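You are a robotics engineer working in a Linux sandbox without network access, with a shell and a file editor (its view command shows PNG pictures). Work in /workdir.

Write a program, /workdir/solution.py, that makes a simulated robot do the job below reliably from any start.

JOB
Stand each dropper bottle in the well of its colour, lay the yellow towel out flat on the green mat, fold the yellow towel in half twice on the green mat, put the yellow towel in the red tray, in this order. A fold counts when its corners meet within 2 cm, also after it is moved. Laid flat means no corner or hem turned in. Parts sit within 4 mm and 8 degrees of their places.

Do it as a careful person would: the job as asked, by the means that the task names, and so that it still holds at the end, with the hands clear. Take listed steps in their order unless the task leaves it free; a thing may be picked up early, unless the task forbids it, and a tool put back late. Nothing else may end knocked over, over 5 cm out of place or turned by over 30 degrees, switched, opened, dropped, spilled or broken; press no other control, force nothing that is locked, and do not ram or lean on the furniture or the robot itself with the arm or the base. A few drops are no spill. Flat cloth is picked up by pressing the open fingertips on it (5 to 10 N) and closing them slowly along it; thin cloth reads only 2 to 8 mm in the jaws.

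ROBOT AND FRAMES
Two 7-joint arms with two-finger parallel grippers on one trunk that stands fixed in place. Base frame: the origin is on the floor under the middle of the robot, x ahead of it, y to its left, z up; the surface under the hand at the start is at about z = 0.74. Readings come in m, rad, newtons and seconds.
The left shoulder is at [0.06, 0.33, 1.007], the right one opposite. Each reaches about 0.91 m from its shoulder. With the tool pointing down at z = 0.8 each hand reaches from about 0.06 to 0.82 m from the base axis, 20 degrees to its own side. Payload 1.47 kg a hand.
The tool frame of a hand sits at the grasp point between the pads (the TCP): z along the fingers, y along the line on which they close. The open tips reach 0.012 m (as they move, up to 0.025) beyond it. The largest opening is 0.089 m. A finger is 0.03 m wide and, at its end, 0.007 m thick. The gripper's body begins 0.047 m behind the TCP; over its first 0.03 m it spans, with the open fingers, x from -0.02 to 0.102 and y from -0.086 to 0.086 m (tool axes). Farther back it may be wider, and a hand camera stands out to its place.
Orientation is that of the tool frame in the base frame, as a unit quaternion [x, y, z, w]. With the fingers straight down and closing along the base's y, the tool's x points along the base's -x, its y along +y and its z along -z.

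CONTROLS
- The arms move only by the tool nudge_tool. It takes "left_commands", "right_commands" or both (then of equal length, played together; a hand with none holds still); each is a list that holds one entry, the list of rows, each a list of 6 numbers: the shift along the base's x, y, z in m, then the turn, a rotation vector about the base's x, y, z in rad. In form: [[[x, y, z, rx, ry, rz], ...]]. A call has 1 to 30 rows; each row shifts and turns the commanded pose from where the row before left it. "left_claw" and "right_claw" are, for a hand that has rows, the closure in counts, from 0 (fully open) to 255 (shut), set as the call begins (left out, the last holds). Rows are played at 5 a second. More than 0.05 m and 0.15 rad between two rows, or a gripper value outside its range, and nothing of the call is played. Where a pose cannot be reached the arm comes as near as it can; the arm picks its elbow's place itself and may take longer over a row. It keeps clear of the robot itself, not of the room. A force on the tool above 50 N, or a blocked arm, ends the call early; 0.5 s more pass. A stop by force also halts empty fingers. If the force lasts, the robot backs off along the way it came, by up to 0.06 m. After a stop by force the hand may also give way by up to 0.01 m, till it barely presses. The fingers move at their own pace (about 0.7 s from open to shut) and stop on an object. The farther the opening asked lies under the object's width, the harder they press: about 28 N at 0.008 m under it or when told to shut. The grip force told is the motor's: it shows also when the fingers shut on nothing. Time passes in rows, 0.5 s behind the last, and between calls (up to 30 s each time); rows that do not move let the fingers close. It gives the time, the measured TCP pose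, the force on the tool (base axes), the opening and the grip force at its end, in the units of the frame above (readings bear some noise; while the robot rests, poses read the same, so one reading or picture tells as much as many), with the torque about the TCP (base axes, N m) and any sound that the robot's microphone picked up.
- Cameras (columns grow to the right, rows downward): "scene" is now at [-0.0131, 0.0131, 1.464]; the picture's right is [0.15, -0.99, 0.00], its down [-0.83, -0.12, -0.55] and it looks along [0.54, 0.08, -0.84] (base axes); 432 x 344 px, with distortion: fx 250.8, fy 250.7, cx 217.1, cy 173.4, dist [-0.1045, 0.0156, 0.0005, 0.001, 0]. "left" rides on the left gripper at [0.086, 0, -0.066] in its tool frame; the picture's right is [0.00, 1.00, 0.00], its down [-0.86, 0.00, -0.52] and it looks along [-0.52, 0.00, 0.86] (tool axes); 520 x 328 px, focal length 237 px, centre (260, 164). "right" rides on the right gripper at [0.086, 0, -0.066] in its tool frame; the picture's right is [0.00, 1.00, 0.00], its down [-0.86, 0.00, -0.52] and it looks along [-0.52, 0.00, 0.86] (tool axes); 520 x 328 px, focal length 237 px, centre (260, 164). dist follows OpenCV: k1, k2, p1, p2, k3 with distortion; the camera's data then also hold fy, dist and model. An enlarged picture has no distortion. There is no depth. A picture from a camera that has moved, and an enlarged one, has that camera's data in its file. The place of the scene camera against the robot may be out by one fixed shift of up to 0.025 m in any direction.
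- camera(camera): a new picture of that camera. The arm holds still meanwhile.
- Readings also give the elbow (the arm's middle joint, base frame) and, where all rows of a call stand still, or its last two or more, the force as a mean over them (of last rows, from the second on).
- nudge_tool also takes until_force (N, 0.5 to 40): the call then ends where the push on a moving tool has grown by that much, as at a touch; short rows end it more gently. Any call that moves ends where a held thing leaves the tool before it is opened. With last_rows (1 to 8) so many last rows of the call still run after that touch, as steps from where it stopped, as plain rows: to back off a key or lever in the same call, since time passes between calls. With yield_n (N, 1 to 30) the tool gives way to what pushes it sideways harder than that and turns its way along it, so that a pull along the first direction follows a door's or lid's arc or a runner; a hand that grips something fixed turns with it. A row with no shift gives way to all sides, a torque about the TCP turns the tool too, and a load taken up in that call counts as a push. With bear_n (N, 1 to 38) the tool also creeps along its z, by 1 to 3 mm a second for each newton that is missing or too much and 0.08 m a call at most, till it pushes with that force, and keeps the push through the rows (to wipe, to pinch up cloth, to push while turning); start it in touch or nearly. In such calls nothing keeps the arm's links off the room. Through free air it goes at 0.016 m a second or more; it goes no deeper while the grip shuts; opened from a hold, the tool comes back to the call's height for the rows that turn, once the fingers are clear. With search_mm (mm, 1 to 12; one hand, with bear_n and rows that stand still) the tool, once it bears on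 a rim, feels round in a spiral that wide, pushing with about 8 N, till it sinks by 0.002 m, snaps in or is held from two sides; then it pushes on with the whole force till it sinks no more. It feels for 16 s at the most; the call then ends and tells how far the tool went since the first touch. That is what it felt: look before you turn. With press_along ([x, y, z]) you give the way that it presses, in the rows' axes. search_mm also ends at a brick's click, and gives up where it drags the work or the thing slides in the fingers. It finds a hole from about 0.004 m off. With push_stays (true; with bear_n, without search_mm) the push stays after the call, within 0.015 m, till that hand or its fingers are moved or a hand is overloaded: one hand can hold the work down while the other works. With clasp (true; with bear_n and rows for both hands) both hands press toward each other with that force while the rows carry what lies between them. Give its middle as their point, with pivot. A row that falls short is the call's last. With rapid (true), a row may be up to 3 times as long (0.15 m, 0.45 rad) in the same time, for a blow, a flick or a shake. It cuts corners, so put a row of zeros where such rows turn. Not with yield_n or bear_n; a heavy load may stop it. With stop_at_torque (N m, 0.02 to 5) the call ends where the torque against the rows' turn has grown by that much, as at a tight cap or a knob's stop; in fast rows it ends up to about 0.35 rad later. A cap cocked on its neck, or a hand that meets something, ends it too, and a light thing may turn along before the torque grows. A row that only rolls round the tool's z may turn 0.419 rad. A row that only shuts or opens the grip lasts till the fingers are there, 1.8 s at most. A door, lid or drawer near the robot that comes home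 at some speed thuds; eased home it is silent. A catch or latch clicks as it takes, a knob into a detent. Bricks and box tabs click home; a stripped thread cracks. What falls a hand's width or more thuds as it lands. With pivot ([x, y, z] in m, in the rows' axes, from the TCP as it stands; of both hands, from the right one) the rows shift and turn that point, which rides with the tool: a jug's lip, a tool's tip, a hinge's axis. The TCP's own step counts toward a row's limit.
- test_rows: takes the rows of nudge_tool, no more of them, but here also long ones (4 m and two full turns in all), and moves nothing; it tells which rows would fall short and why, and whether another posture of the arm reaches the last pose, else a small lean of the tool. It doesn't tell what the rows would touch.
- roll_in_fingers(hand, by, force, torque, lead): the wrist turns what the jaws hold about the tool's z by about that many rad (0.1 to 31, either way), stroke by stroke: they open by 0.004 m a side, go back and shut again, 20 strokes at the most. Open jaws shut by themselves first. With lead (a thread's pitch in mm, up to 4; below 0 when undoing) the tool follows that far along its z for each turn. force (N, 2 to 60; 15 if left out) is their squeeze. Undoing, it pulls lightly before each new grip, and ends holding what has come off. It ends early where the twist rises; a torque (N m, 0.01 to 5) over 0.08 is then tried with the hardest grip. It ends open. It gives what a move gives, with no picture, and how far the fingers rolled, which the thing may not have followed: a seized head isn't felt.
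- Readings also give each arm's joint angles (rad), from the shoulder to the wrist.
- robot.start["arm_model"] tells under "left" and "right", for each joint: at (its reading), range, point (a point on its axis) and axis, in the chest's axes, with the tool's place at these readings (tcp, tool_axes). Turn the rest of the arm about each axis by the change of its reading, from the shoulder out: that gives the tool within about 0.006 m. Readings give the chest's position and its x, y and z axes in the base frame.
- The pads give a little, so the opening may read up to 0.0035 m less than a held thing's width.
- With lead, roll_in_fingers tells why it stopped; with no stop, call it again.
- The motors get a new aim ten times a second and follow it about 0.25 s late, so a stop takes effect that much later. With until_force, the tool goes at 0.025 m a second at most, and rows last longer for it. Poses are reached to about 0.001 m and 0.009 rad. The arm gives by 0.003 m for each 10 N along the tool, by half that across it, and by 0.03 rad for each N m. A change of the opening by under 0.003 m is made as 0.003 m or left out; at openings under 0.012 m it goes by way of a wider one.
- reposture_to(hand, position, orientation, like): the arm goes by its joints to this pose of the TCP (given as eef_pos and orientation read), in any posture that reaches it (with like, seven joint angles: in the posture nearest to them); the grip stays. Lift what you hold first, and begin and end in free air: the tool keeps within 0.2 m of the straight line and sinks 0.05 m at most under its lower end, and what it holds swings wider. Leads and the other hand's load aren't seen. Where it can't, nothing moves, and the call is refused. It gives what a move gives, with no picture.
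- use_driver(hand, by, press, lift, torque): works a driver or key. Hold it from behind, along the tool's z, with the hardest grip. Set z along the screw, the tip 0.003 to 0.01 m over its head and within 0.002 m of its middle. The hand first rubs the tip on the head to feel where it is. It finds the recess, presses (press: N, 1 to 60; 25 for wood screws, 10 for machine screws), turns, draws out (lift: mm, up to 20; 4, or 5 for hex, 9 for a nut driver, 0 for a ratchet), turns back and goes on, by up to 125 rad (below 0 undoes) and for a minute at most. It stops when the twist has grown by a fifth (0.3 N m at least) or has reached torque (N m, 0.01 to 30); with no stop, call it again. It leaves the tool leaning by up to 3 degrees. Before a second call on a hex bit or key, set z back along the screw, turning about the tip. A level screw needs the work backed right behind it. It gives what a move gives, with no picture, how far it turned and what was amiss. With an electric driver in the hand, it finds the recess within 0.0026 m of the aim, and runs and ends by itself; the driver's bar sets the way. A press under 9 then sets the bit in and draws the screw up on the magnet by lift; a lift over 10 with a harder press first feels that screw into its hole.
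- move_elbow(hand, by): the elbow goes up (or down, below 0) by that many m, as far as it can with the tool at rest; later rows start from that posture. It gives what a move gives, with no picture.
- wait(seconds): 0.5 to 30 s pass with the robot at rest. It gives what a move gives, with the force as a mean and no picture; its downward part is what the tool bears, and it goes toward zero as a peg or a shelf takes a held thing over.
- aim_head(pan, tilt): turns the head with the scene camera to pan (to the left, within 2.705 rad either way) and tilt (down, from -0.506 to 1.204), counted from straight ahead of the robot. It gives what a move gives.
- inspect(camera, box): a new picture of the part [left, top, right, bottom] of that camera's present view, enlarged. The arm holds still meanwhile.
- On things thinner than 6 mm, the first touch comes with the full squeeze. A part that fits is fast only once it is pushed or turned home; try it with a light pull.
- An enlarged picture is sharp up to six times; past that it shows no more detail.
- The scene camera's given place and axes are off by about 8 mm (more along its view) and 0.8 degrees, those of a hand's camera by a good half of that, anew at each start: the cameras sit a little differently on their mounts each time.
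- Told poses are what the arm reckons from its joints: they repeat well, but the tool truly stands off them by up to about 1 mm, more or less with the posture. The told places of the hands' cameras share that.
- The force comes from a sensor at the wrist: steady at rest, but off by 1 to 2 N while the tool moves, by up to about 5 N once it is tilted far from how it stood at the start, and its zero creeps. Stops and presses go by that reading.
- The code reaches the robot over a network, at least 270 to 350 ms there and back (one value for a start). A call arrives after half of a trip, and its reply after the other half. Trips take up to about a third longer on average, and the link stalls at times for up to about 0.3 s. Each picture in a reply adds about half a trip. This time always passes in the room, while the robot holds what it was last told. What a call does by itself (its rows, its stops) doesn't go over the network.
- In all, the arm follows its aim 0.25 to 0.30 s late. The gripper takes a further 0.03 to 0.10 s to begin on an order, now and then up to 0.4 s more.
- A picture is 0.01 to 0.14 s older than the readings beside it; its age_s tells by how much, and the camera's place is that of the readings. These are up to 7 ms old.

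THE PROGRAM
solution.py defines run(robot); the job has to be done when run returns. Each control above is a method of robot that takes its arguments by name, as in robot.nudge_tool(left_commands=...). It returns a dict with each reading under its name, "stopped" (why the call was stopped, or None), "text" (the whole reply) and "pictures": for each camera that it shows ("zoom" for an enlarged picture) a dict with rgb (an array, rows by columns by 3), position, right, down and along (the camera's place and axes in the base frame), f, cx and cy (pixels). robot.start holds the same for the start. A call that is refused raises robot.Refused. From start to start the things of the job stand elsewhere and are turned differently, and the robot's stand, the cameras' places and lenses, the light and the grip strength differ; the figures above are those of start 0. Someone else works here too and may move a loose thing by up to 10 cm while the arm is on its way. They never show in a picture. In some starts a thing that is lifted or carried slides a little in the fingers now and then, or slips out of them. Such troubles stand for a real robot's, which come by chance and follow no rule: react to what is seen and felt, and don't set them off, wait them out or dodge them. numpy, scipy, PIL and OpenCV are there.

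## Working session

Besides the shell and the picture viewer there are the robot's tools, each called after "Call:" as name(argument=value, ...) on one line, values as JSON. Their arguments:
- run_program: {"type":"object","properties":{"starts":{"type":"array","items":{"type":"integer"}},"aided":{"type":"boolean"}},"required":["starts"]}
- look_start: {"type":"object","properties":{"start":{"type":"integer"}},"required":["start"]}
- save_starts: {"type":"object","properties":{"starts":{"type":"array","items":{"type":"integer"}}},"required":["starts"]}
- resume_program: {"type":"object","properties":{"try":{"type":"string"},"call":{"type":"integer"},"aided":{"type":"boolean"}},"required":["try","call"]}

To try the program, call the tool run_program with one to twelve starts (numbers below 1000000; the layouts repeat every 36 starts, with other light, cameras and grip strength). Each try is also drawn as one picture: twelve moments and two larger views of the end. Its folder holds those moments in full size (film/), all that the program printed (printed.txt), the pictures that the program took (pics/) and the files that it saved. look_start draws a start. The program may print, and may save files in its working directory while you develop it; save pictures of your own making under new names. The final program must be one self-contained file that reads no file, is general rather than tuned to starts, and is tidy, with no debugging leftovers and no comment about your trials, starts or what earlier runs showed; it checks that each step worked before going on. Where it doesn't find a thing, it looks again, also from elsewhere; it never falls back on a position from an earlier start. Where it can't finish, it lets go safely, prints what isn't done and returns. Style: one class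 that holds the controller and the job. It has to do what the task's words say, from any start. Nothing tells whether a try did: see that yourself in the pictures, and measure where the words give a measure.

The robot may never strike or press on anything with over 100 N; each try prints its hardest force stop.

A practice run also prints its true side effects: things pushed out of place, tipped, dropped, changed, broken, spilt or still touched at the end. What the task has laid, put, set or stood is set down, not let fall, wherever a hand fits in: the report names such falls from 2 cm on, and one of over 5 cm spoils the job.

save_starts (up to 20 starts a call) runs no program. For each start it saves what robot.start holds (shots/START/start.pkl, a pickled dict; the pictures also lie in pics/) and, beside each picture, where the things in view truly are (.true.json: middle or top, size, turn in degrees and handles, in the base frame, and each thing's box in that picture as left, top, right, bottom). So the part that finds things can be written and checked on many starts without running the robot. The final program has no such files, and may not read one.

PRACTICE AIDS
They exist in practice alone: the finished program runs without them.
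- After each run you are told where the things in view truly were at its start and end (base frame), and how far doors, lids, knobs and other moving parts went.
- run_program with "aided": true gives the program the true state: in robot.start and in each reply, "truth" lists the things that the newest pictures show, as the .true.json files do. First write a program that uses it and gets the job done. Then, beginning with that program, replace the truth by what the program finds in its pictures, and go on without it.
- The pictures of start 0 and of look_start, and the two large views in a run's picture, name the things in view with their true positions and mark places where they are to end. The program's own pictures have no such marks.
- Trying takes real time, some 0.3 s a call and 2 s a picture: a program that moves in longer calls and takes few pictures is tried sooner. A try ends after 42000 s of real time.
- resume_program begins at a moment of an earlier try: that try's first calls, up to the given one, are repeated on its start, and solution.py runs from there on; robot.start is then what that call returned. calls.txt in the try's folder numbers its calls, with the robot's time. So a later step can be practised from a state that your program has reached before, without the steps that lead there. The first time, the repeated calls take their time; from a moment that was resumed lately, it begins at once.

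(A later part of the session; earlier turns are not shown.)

```bash
cd /workdir; cat src/vision.py src/survey.py src/bottles.py
```

```text
    # ----------------------------------------------------------------- vision

    def shoot(self, camera, box=None):
        """A new picture, with its camera's told frame (right, down, along, place)."""
        if box is None:
            picture = self.call('camera', camera=camera)['pictures'][camera]
        else:
            picture = self.call('inspect', camera=camera, box=[int(v) for v in box])['pictures']['zoom']
        told = np.eye(4)
        told[:3, :3] = Rotation.from_matrix(
            np.column_stack([picture[key] for key in ('right', 'down', 'along')])).as_matrix()
        told[:3, 3] = picture['position']
        return dict(picture, told=told, camera=camera, tones=self.tones(picture['rgb']))

    def eye(self, picture):
        """Where the picture's camera truly stood."""
        return picture['told'] @ self.mount.get(picture['camera'], np.eye(4))

    def project(self, picture, points):
        eye = self.eye(picture)
        local = (np.asarray(points) - eye[:3, 3]) @ eye[:3, :3]
        flat = local[..., :2] / np.maximum(local[..., 2:], 1e-3)
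        if 'dist' in picture:
            radius = np.minimum((flat ** 2).sum(-1, keepdims=True), 3.0)
            flat = flat * (1 + picture['dist'][0] * radius + picture['dist'][1] * radius ** 2)
        return flat * picture['f'] + [picture['cx'] - 0.5, picture['cy'] - 0.5]

    def cast(self, picture, pixels, height):
        """Where the rays through pixels of an undistorted picture meet a level plane."""
        eye = self.eye(picture)
        flat = (np.asarray(pixels, float) - [picture['cx'] - 0.5, picture['cy'] - 0.5]) / picture['f']
        rays = np.concatenate([flat, np.ones(flat.shape[:-1] + (1,))], -1) @ eye[:3, :3].T
        return eye[:3, 3] + rays * (height - eye[2, 3]) / rays[..., 2:]

    def sample(self, picture, points, layer='rgb'):
        """The picture's colours or tones at points in space; NaN where it does not show them."""
        image = np.asarray(picture[layer], np.float32)
        pixels = self.project(picture, points).astype(np.float32)
        grid = pixels.reshape(-1, pixels.shape[-2], 2)
        values = cv2.remap(image, grid[..., 0], grid[..., 1], cv2.INTER_LINEAR,
                           borderMode=cv2.BORDER_CONSTANT, borderValue=(np.nan,) * 4)
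        return values.reshape(pixels.shape[:-1] + image.shape[2:])

    @staticmethod
    def tones(colours):
        """Colours in a form to which light and shade matter little."""
        logs = np.log(np.maximum(np.float32(colours), 0) + 8)
        return logs - 0.65 * logs.mean(-1, keepdims=True)

    def in_sight(self, picture, points):
        """Which points a hand camera's plain picture shows clear of its rim and the open fingers."""
        u, v = np.moveaxis(self.project(picture, points) - [picture['cx'], picture['cy']], -1, 0)
        return ((np.abs(u) < picture['cx'] - 4) & (np.abs(v) < picture['cy'] - 4)
                & ((v < 0.18 * picture['f']) | (np.abs(u) < 0.3 * picture['f'])))

    @staticmethod
    def grid(centre, half, cell, height):
        """Points of a level raster: rows run along x, columns along y."""
        half = np.broadcast_to(half, 2)
        x, y = (centre[k] + np.arange(-half[k], half[k], cell) for k in (0, 1))
        return np.stack([*np.meshgrid(x, y, indexing='ij'), np.full((len(x), len(y)), height)], -1)

    def vantage(self, target, distance, yaw, tilt):
        """The tool pose whose camera has the target in the clear part of its view."""
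        pose = self.frame(target, yaw, tilt)
        sight = np.array([-np.sin(SIGHT), 0, np.cos(SIGHT)])
        return self.moved(pose, -pose[:3, :3] @ (CAMERA_AT + distance * sight))

    def look_at(self, hand, target, distance, yaws=(0.0,), tilts=(SIGHT,)):
        """Aims a hand's camera, preferring the yaws and tilts named first."""
        choices = list(product(enumerate(yaws), enumerate(tilts)))
        poses = [self.vantage(target, distance, yaw, tilt) for (_, yaw), (_, tilt) in choices]
        return self.travel(hand, poses, [0.4 * (i + j) for (i, _), (j, _) in choices], opening=JAW_SPAN)

    def enlarge(self, hand, points):
        """An enlarged picture of the part of a hand camera's view that holds the points."""
        lens = self.lens[hand]
        told = self.pose(hand) @ lens['told']
        pixels = self.project(dict(lens, told=told), points).reshape(-1, 2)
        size = np.array(lens['rgb'].shape[1::-1])
        half = size * np.clip((np.ptp(pixels, axis=0) / size).max() / 2, 1 / 12, 1 / 2)
        middle = np.clip((pixels.min(0) + pixels.max(0)) / 2, half, size - half)
        return self.shoot(hand, [*(middle - half), *(middle + half)])

    def read_lens(self, hand):
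        """A hand camera's data, with its told frame in the tool's."""
        picture = self.shoot(hand)
        return dict(picture, told=np.linalg.inv(self.pose(hand)) @ picture['told'])

    # ----------------------------------------------------------------- survey

    @staticmethod
    def ratio(colours, a, b):
        """How much one colour channel outweighs another, from -1 to 1."""
        return (colours[..., a] - colours[..., b]) / (colours[..., a] + colours[..., b] + 6)

    @staticmethod
    def largest(mask):
        """The largest patch of a mask, its holes filled."""
        labels, count = ndimage.label(mask)
        if not count:
            return mask
        return ndimage.binary_fill_holes(labels == 1 + np.argmax(np.bincount(labels.ravel())[1:]))

    @staticmethod
    def rectangle(points):
        """Centre, sides and yaw (within 45 degrees) of the least rectangle around points."""
        centre, sides, angle = cv2.minAreaRect(np.float32(points[:, :2] * 1000))
        quarters = round(angle / 90)
        sides = sides[::-1] if quarters % 2 else sides
        return np.array(centre) / 1000, np.array(sides) / 1000, np.radians(angle - 90 * quarters)

    def spot_mat(self, picture):
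        """Finds the mat roughly."""
        points = self.grid([0.6, 0.1], [0.55, 0.7], 0.004, self.mat_z)
        colours = self.sample(picture, points)
        green = (self.ratio(colours, GREEN, RED) > 0.12) & (self.ratio(colours, GREEN, BLUE) > -0.02)
        green = self.largest(ndimage.binary_opening(ndimage.binary_closing(green), iterations=3))
        if green.sum() * 0.004 ** 2 < 0.04:
            return False
        self.mat, self.mat_size, self.mat_yaw = self.rectangle(points[green])
        return True

    def mat_edges(self, picture, reach):
        """Pixels on the mat's four edges, and for each the number of its edge."""
        found, sides = [], []
        across = np.arange(-reach - 0.006, reach + 0.006, 0.0005)
        for side in range(4):
            out = self.towards(self.mat_yaw + side * np.pi / 2)
            along = np.linspace(-0.47, 0.47, 30)[:, None] * self.mat_size[1 - side % 2] * [-out[1], out[0]]
            places = (self.mat + along)[:, None] + (self.mat_size[side % 2] / 2 + across)[:, None] * out
            points = np.concatenate([places, np.full(places.shape[:2] + (1,), self.mat_z)], -1)
            for line, colours in zip(points, self.sample(picture, points)):
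                green = np.nan_to_num(self.ratio(colours, GREEN, RED))
                k = 12 + np.argmax(np.convolve(green, np.repeat([-1, 1], 12), 'valid')[:-1])
                inner, outer = colours[k - 12:k - 6].mean(0), colours[k + 6:k + 12].mean(0)
                if (self.ratio(inner, GREEN, RED) > 0.1 and outer[RED] > 1.5 * inner[RED]
                        and -0.25 < self.ratio(outer, GREEN, RED) < -0.02):
                    share = (outer[RED] - colours[k - 6:k + 6, RED]) / (outer[RED] - inner[RED])
                    offset = np.clip(share, 0, 1).sum() - 6.5
                    found.append(self.project(picture, line[k] + offset * (line[1] - line[0])))
                    sides.append(side)
        return np.reshape(found, (-1, 2)), np.array(sides, int)

    def calibrate(self, pictures):
        """Fits the mat and how the hand cameras truly sit to the mat's edges in all pictures."""
        def adopt(values):
            self.mat, self.mat_size, self.mat_yaw, self.mat_z = values[:2], values[2:4], values[4], values[5]
            for hand, error in zip(HANDS, values[6:].reshape(2, 6)):
                self.mount[hand] = self.moved(np.eye(4), error[:3], error[3:])

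        def misfit(values):
            adopt(values)
            errors = [values[6:] / np.tile(np.repeat([0.005, 0.008], 3), 2), (values[:6] - guess) / 0.05]
            for picture, (pixels, sides) in zip(pictures, edges):
                points = self.cast(picture, pixels, self.mat_z)
                out = self.towards(self.mat_yaw + sides * np.pi / 2).T
                errors.append((((points[:, :2] - self.mat) * out).sum(1) - self.mat_size[sides % 2] / 2) / 0.002)
            return np.concatenate(errors)

        guess = np.r_[self.mat, self.mat_size, self.mat_yaw, self.mat_z]
        values = np.r_[guess, np.zeros(12)]
        for reach in (0.06, 0.02, 0.004):
            edges = [self.mat_edges(picture, reach) for picture in pictures]
            fit = least_squares(misfit, values, loss='soft_l1', f_scale=0.5, x_scale=0.01)
            values = fit.x
            adopt(values)
        self.table_z = self.mat_z - 0.002
        return np.median(np.abs(fit.fun[18:])) * 0.002 if len(fit.fun) > 60 else np.inf

    def find_wall(self, picture):
        """The wall stands just behind the table's left edge."""
        points = self.grid(self.mat + [0, 0.42], [0.16, 0.2], 0.002, self.table_z)
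        wood = np.ma.median(np.ma.masked_invalid(self.ratio(self.sample(picture, points), RED, BLUE)), 0)
        drop = np.convolve(wood.filled(np.nan), np.repeat([-1, 1], 6) / 6, 'valid')
        if np.nanmax(drop) > 0.08:
            self.wall_y = points[0, np.nanargmax(drop) + 6, 1] + 0.017

    def survey(self):
        """Finds the mat and the wall, and calibrates both hand cameras on the way."""
        self.unfold_arms()
        for pan, tilt in ((None, None), (0.1, 0.95), (-0.4, 0.9), (0.5, 0.9)):
            if pan is not None:
                self.call('aim_head', pan=pan, tilt=tilt)
            if self.spot_mat(self.shoot('scene')):
                break
        else:
            return False
        pictures = []
        for hand in ('right', 'left'):
            for (x, y), distance, yaws, tilts in (
                    ((0, 0.12), 0.42, (0,), (SIGHT, 0.55, 0.8)),
                    ((0.08, -0.1), 0.33, (-1.4, -1.0, -0.6), (SIGHT, 0.6)),
                    ((0.08, 0.0), 0.3, (0,), (0.9, 0.7, 0.5)),
                    ((-0.08, 0.0), 0.3, (1.4, 1.0, 0.6), (SIGHT, 0.6)),
                    ((0.1, 0.18), 0.28, (0, -0.3), (SIGHT, 0.55, 0.8))):
                target = [*(self.mat + [x, y * SIDE[hand]]), self.mat_z]
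                if self.look_at(hand, target, distance, np.multiply(yaws, SIDE[hand]), tilts):
                    pictures.append(self.shoot(hand))
            if hand == 'right':
                self.park(hand)
        if self.calibrate(pictures) > 0.0015:
            return False
        self.find_wall(next(picture for picture in pictures if picture['camera'] == 'left'))
        return True

    # ------------------------------------------- seeing the stand and bottles

    def wells(self, stand=None, yaw=None):
        """The middles of the rings round the wells."""
        stand, yaw = (self.stand, self.stand_yaw) if stand is None else (stand, yaw)
        return Rotation.from_rotvec(yaw * UP).apply(WELLS) + stand

    def ring_map(self, picture, points):
        """How well a plain ring is centred on each point of a level raster of 1 mm."""
        tones = self.sample(picture, points, 'tones')
        radii = np.hypot(*np.mgrid[-22:23, -22:23])

        def mean(image, inner, outer):
            band = np.float32((radii >= inner) & (radii <= outer))
            return cv2.filter2D(np.nan_to_num(image), -1, band / band.sum())

        ring = mean(tones, 14.5, 18)
        blotchy = np.sqrt(np.maximum((mean(tones ** 2, 14.5, 18) - ring ** 2).sum(-1), 0))
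        contrast = np.minimum(*(np.linalg.norm(ring - mean(tones, *band), axis=-1) for band in ((9, 12), (20, 22))))
        return np.maximum(contrast - blotchy, 0) / (contrast + 0.05)

    def spot_stand(self, pictures):
        """Finds the stand roughly, by its pattern of rings."""
        centre = self.mat + [0.1, 0.25]
        maps = {height: sum(self.ring_map(picture, self.grid(centre, 0.3, 0.001, self.table_z + height))
                            for picture in pictures) for height in set(WELLS[:, 2])}
        maps = {height: cv2.dilate(rings, np.ones((3, 3)))[::2, ::2] for height, rings in maps.items()}
        best = 0.0
        for yaw in np.radians(np.arange(-180, 180, 2)):
            total = sum(np.roll(maps[height], -np.round(np.array([x, y]) / 0.002).astype(int), (0, 1))
                        for (x, y, _), height in zip(self.wells(np.zeros(3), yaw), WELLS[:, 2]))
            if total.max() > best:
                best, cell = total.max(), np.array(np.unravel_index(total.argmax(), total.shape))
                found = np.array([*(centre - 0.3 + 0.002 * cell), self.table_z]), yaw
        if best < 1.5:
            return False
        self.stand, self.stand_yaw = found
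        return True

    def ring_fit(self, picture, centres, gap):
        """For sets of ring middles, the contrast across the rings' outer edges."""
        radial = np.c_[self.towards(np.arange(32) * np.pi / 16).T, np.zeros(32)]
        inner, outer = (self.sample(picture, centres[..., None, :] + (RING_RADIUS + by) * radial, 'tones')
                        for by in (-gap, gap))
        return np.nan_to_num(np.sqrt(np.linalg.norm(inner - outer, axis=-1))).mean((-1, -2))

    def find_stand(self, pictures):
        """Finds the stand exactly, and reads the colours of its wells the first time."""
        if not self.spot_stand(pictures):
            return False

        def misfit(values, gap):
            centres = self.wells(values[:3], 10 * values[3])
            return -sum(self.ring_fit(picture, centres, gap) for picture in pictures)

        values = np.r_[self.stand, self.stand_yaw / 10]
        for gap in (0.002, 0.0007):
            simplex = values + np.r_[np.zeros((1, 4)), gap * np.eye(4)]
            values = minimize(misfit, values, (gap,), 'Nelder-Mead', options=dict(initial_simplex=simplex, xatol=2e-5)).x
        self.stand, self.stand_yaw = values[:3], 10 * values[3]
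        if self.well_colours is None:
            bands = self.wells()[:, None] + 0.0163 * np.c_[self.towards(np.arange(32) * np.pi / 16).T, np.zeros(32)]
            self.well_colours = np.nanmedian([self.sample(picture, bands) for picture in pictures], (0, 2))
        return True

    def at_stand(self, points, margin):
        axes = np.array([self.towards(self.stand_yaw), self.towards(self.stand_yaw + np.pi / 2)])
        return (np.abs((points[..., :2] - self.stand[:2]) @ axes.T) < np.array([0.069, 0.085]) + margin).all(-1)

    def on_bottles(self, picture, feet, axes, spots, out=0.0):
        """Spots (height, radius, angle) on bottles with these feet and axes, moved outwards by out."""
        axes = np.broadcast_to(axes, feet.shape)[:, None]
        sight = self.eye(picture)[:3, 3] - feet[:, None]
        front = self.unit(sight - (sight * axes).sum(-1, keepdims=True) * axes)
        heights, radii, angles = np.reshape(spots, (-1, 3)).T[..., None]
        radial = np.cos(angles) * front + np.sin(angles) * np.cross(axes, front)
        return feet[:, None] + (heights - 0.7 * out * (heights == 0)) * axes + (radii + out) * radial

    def bottle_fit(self, picture, feet, axes=UP):
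        """How well a shape of one colour stands out at each of the feet, and its colour."""
        core = [(0.04, 0.0125, 0), (0.047, 0.012, 0), (0.057, 0.0086, 0)]
        colours = np.median(self.sample(picture, self.on_bottles(picture, feet, axes, core), 'tones'), 1)
        within, without = (
            np.linalg.norm(self.sample(picture, self.on_bottles(picture, feet, axes, BOTTLE_OUTLINE, out), 'tones')
                           - colours[:, None], axis=-1) for out in (-0.0045, 0.003))
        parts = np.nan_to_num((without - within) / (without + within + 0.15)).reshape(len(feet), 4, -1).mean(2)
        return (parts.mean(1) + parts.min(1)) / 2, colours

    def edge_fit(self, picture, feet, axes, spots, gap=0.0005):
        """The contrast across the outline of a bottle at each of the feet."""
        inner, outer = (self.sample(picture, self.on_bottles(picture, feet, axes, spots, out), 'tones')
                        for out in (-gap, gap))
        return np.nan_to_num(np.sqrt(np.linalg.norm(inner - outer, axis=-1))).mean(1)

    def mismatch(self, colour):
        """How unlike a bottle's colour is to that of each well; its flanks get less light."""
        return np.linalg.norm(self.tones(0.8 * self.well_colours - 13) - colour, axis=-1)

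    def spot_bottles(self, pictures, centre, half):
        """Feet, fits and colours of whatever looks like a standing bottle within a box."""
        points = self.grid(centre, half, 0.003, self.table_z)
        fits = np.concatenate([sum(self.bottle_fit(picture, rows.reshape(-1, 3))[0] for picture in pictures)
                               for rows in np.array_split(points, 8)]).reshape(points.shape[:2])
        fits[self.at_stand(points, 0.008) | (points[..., 1] > self.wall_y - 0.015)] = 0
        peaks = (fits == ndimage.maximum_filter(fits, 15)) & (fits > 0.2)
        found = []
        for foot in points[peaks][np.argsort(-fits[peaks])[:20]]:
            feet = self.grid(foot, 0.003, 0.001, self.table_z).reshape(-1, 3)
            fit, colours = map(np.array, zip(*(self.bottle_fit(picture, feet) for picture in pictures)))
            best = fit.sum(0).argmax()
            clearest = np.argsort(-fit[:, best])[:2]
            found.append((feet[best], fit[clearest, best].mean(), np.nan_to_num(colours[clearest, best]).mean(0)))
        return found

    def match_bottles(self, found, wells):
        """The foot of the bottle for each of the wells that one is found for."""
        if not found:
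            return {}
        costs = np.array([self.mismatch(colour)[wells] - fit for _, fit, colour in found])
        return {wells[k]: found[i][0] for i, k in zip(*linear_sum_assignment(np.minimum(costs, 0.1))) if costs[i, k] < 0.1}

    def survey_stand(self):
        """Looks at the stand from two sides."""
        pictures = []
        for yaws, tilts in (((0, 0.4), (SIGHT, 0.55, 0.8)), ((1.0, 0.6, 1.4), (0.7, 0.9, 0.5))):
            if self.look_at('left', self.stand + 0.04 * UP, 0.22, yaws, tilts):
                pictures.append(self.enlarge('left', self.stand + 1.6 * (self.wells() - self.stand)))
        return bool(pictures) and self.find_stand(pictures)

    def survey_bottles(self, wells, far_and_wide=False):
        """Looks for the bottles of these wells beside the mat, and if asked all around as well."""
        for centre in self.mat + np.array([(-0.06, 0.3), (0.2, 0.3), (0, 0.05)])[:3 if far_and_wide else 1]:
            pictures = []
            for distance, yaws, tilts in ((0.36, (1.4, 1.1, 0.8), (0.8, 0.6, 1.0)), (0.4, (0, -0.3, 0.3), (0.1, SIGHT, 0.6)),
                                          (0.33, (0.4, 0.1, 0.8), (0.7, 0.5, 0.9))):
                if self.look_at('left', [*centre, self.table_z + 0.03], distance, yaws, tilts):
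                    pictures.append(self.shoot('left'))
            if pictures:
                found = self.match_bottles(self.spot_bottles(pictures, centre, [0.26, 0.2]), wells)
                self.feet.update(found)
                wells = [well for well in wells if well not in found]
            if not wells:
                break
        for well in wells:
            self.feet.pop(well, None)

    # ---------------------------------------------------- handling the bottles

    def seats(self):
        return self.wells() - WELL_DEPTH * UP

    def cap_pose(self, foot, yaw, tilt, above=0.0):
        """The tool pose that holds the cap of a bottle standing at foot, or so far above it."""
        pose = self.frame(foot + (CAP_FOOT + above) * UP, yaw, tilt)
        return self.moved(pose, -self.tip_reach(0.017) * pose[:3, 2])

    def finger_room(self, pose, well):
        """How far the open fingers stay from the stand and from all bottles but that of a well."""
        spots = [(x, side * (CAP_OPENING / 2 + thick), z) for side in (-1, 1) for x in (-0.015, 0, 0.015)
                 for thick, z in ((0, 0.025), (0.007, 0.025), (0.014, 0.013), (0.014, 0.0), (0.018, -0.02))]
        points = np.array(spots) @ pose[:3, :3].T + pose[:3, 3]
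        others = [foot for k, foot in self.feet.items() if k != well] + [self.seats()[k] for k in self.racked]
        room = 0.05
        for offsets in (points - foot for foot in others):
            radii = np.interp(offsets[:, 2], [0.046, 0.052, 0.064, 0.067, 0.079, 0.09], [0.0125, 0.009, 0.009, 0.004, 0.003, -0.05])
            room = min(room, (np.linalg.norm(offsets[:, :2], axis=1) - radii).min())
        over = points[self.at_stand(points, 0.003)]
        for point in over:
            nearest = self.wells()[np.linalg.norm(self.wells()[:, :2] - point[:2], axis=1).argmin()]
            room = min(room, point[2] - nearest[2])
        return room

    def headroom(self):
        """The height over the table that clears all bottles."""
        return max([0.0] + [self.seats()[k][2] - self.table_z for k in self.racked]) + BOTTLE_HEIGHT + 0.015

    def bottle_plan(self, well):
        """Plans to lift a bottle by its cap and to lower it into its well."""
        foot, seat, height = self.feet[well], self.seats()[well], self.headroom()

        def easiest(place, tilt, yaws, count):
            costs = [self.squeeze(self.finger_room(self.cap_pose(place, yaw, tilt), well), 0.0015, 0.005)
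                     + 0.15 * abs(yaw) for yaw in yaws]
            return sorted(zip(costs, yaws))[:count]

        for tilts, spacing, count in (((0.0, 0.25, 0.5), 30, 7), ((-0.45, -0.2, 0.12, 0.38, 0.6), 20, 18)):
            paths, costs = [], []
            for tilt in tilts:
                for (pick_cost, pick), (drop_cost, drop) in product(
                        easiest(foot, tilt, np.radians(np.arange(-180, 180, spacing)), count),
                        easiest(seat, tilt, np.radians([0, 40, -40, 80, -80]), count // 3)):
                    paths.append([self.cap_pose(foot, pick, tilt, height - 0.04), self.cap_pose(foot, pick, tilt),
                                  self.cap_pose(foot, pick, tilt, height),
                                  self.cap_pose(seat, drop, tilt, height - seat[2] + self.table_z),
                                  self.cap_pose(seat, drop, tilt)])
                    costs.append(pick_cost + drop_cost + 1.5 * abs(tilt))
            plan = self.plan({'left': (paths, costs)})
            if plan:
                return plan
        return None

    def aim_at_bottle(self, well):
        """The exact foot of a bottle below the hand; None if it is no longer there."""
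        foot = self.feet[well]
        picture = self.enlarge('left', foot + np.array(list(product((-0.03, 0.03), (-0.03, 0.03), (0, 0.08)))))
        feet = self.grid(foot, 0.012, 0.001, self.table_z).reshape(-1, 3)
        fit, colours = self.bottle_fit(picture, feet)
        if fit.max() < 0.15 or self.mismatch(colours[fit.argmax()])[well] > 0.4:
            return None
        foot = feet[np.argmax(fit + 2 * self.edge_fit(picture, feet, UP, BOTTLE_OUTLINE, 0.001))]
        feet = self.grid(foot, 0.002, 0.0001, self.table_z).reshape(-1, 3)
        return feet[self.edge_fit(picture, feet, UP, BOTTLE_OUTLINE).argmax()]

    def holds_bottle(self):
        return 0.012 < self.width('left') < 0.027

    def aim_at_well(self, well, foot, reach):
        """Corrects the stand's place from a picture; gives the true foot of the held bottle, or None."""
        ring = self.wells()[well]
        picture = self.enlarge('left', np.array(list(product((-0.05, 0.05), (-0.05, 0.05), (0,)))) + [[ring], [foot]])
        shifts = self.grid([0, 0], reach, reach / 20, 0).reshape(-1, 1, 3)
        near = self.wells()[np.linalg.norm(self.wells() - ring, axis=1) < 0.06]
        fit = self.ring_fit(picture, near + shifts, reach / 8) + self.ring_fit(picture, ring + shifts, reach / 8)
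        if fit.max() < 1.15 * np.median(fit):
            return None
        self.stand = self.stand + shifts[fit.argmax(), 0]
        feet = self.grid(foot, 0.004, 0.0002, foot[2]).reshape(-1, 3)
        return feet[self.edge_fit(picture, feet, UP, np.r_[BOTTLE_OUTLINE[0], BOTTLE_OUTLINE[1, :3], BOTTLE_OUTLINE[2, :3]]).argmax()]

    def sink(self, depth, speed):
        """Lowers the left hand gently; True if what it holds touches on the way."""
        self.shift(['left'], -depth * UP, speed=speed, until_force=3)
        return bool(self.state['stopped'])

    def insert(self, well, held):
        """Lowers the bottle, whose foot is at held in the tool frame, to the floor of its well."""
        def foot():
            return self.pose('left')[:3, :3] @ held + self.pose('left')[:3, 3]

        for attempt in range(8):
            ring = self.wells()[well]
            aside = 0.0012 * (attempt > 1) * np.array([*self.towards(attempt * np.pi / 3), 0])
            self.shift(['left'], ring + aside + 0.004 * UP - foot(), speed=0.05, settle=1)
            if not self.sink(0.009, 0.008):
                if not self.sink(WELL_DEPTH - 0.009, 0.025):
                    self.sink(0.012, 0.008)
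                if foot()[2] < ring[2] - 0.6 * WELL_DEPTH:
                    return True
            self.shift(['left'], (ring[2] + 0.006 - foot()[2]) * UP, speed=0.05)
            if not self.holds_bottle():
                return False
            if attempt == 0:
                seen = self.aim_at_well(well, foot(), 0.004)
                held = held if seen is None else (seen - self.pose('left')[:3, 3]) @ self.pose('left')[:3, :3]
        return False

    def rack_bottle(self, well):
        """Takes a bottle to its well; False if that fails on the way."""
        plan = self.bottle_plan(well)
        if plan is None or not self.enter(plan, CAP_OPENING):
            return False
        path, seat, foot = plan['left']['path'], self.seats()[well], self.aim_at_bottle(well)
        if foot is None:
            return False
        hover, grip, lifted = (self.moved(pose, foot - self.feet[well]) for pose in path[:3])
        if not self.move({'left': [self.moved(grip, 0.03 * UP), grip]}, speed=0.1, settle=1):
            return False
        self.stay(['left'], opening=0.01)
        held = (foot - self.pose('left')[:3, 3]) @ self.pose('left')[:3, :3] * [1, 0, 1]
        if not (self.holds_bottle() and self.move({'left': [lifted, path[3]]}, speed=0.2) and self.holds_bottle()):
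            return False
        low = self.moved(path[4], self.seats()[well] - seat + (WELL_DEPTH + 0.008) * UP)
        self.move({'left': [low]}, speed=0.15, settle=1)
        seen = self.aim_at_well(well, self.pose('left')[:3, :3] @ held + self.pose('left')[:3, 3], 0.004)
        if seen is None or not self.insert(well, (seen - self.pose('left')[:3, 3]) @ self.pose('left')[:3, :3]):
            return False
        self.racked.append(well)
        del self.feet[well]
        self.stay(['left'], opening=CAP_OPENING)
        self.leave({'left': [self.moved(self.pose('left'), (self.table_z + self.headroom() - self.seats()[well][2] - 0.04) * UP)]})
        return True
```

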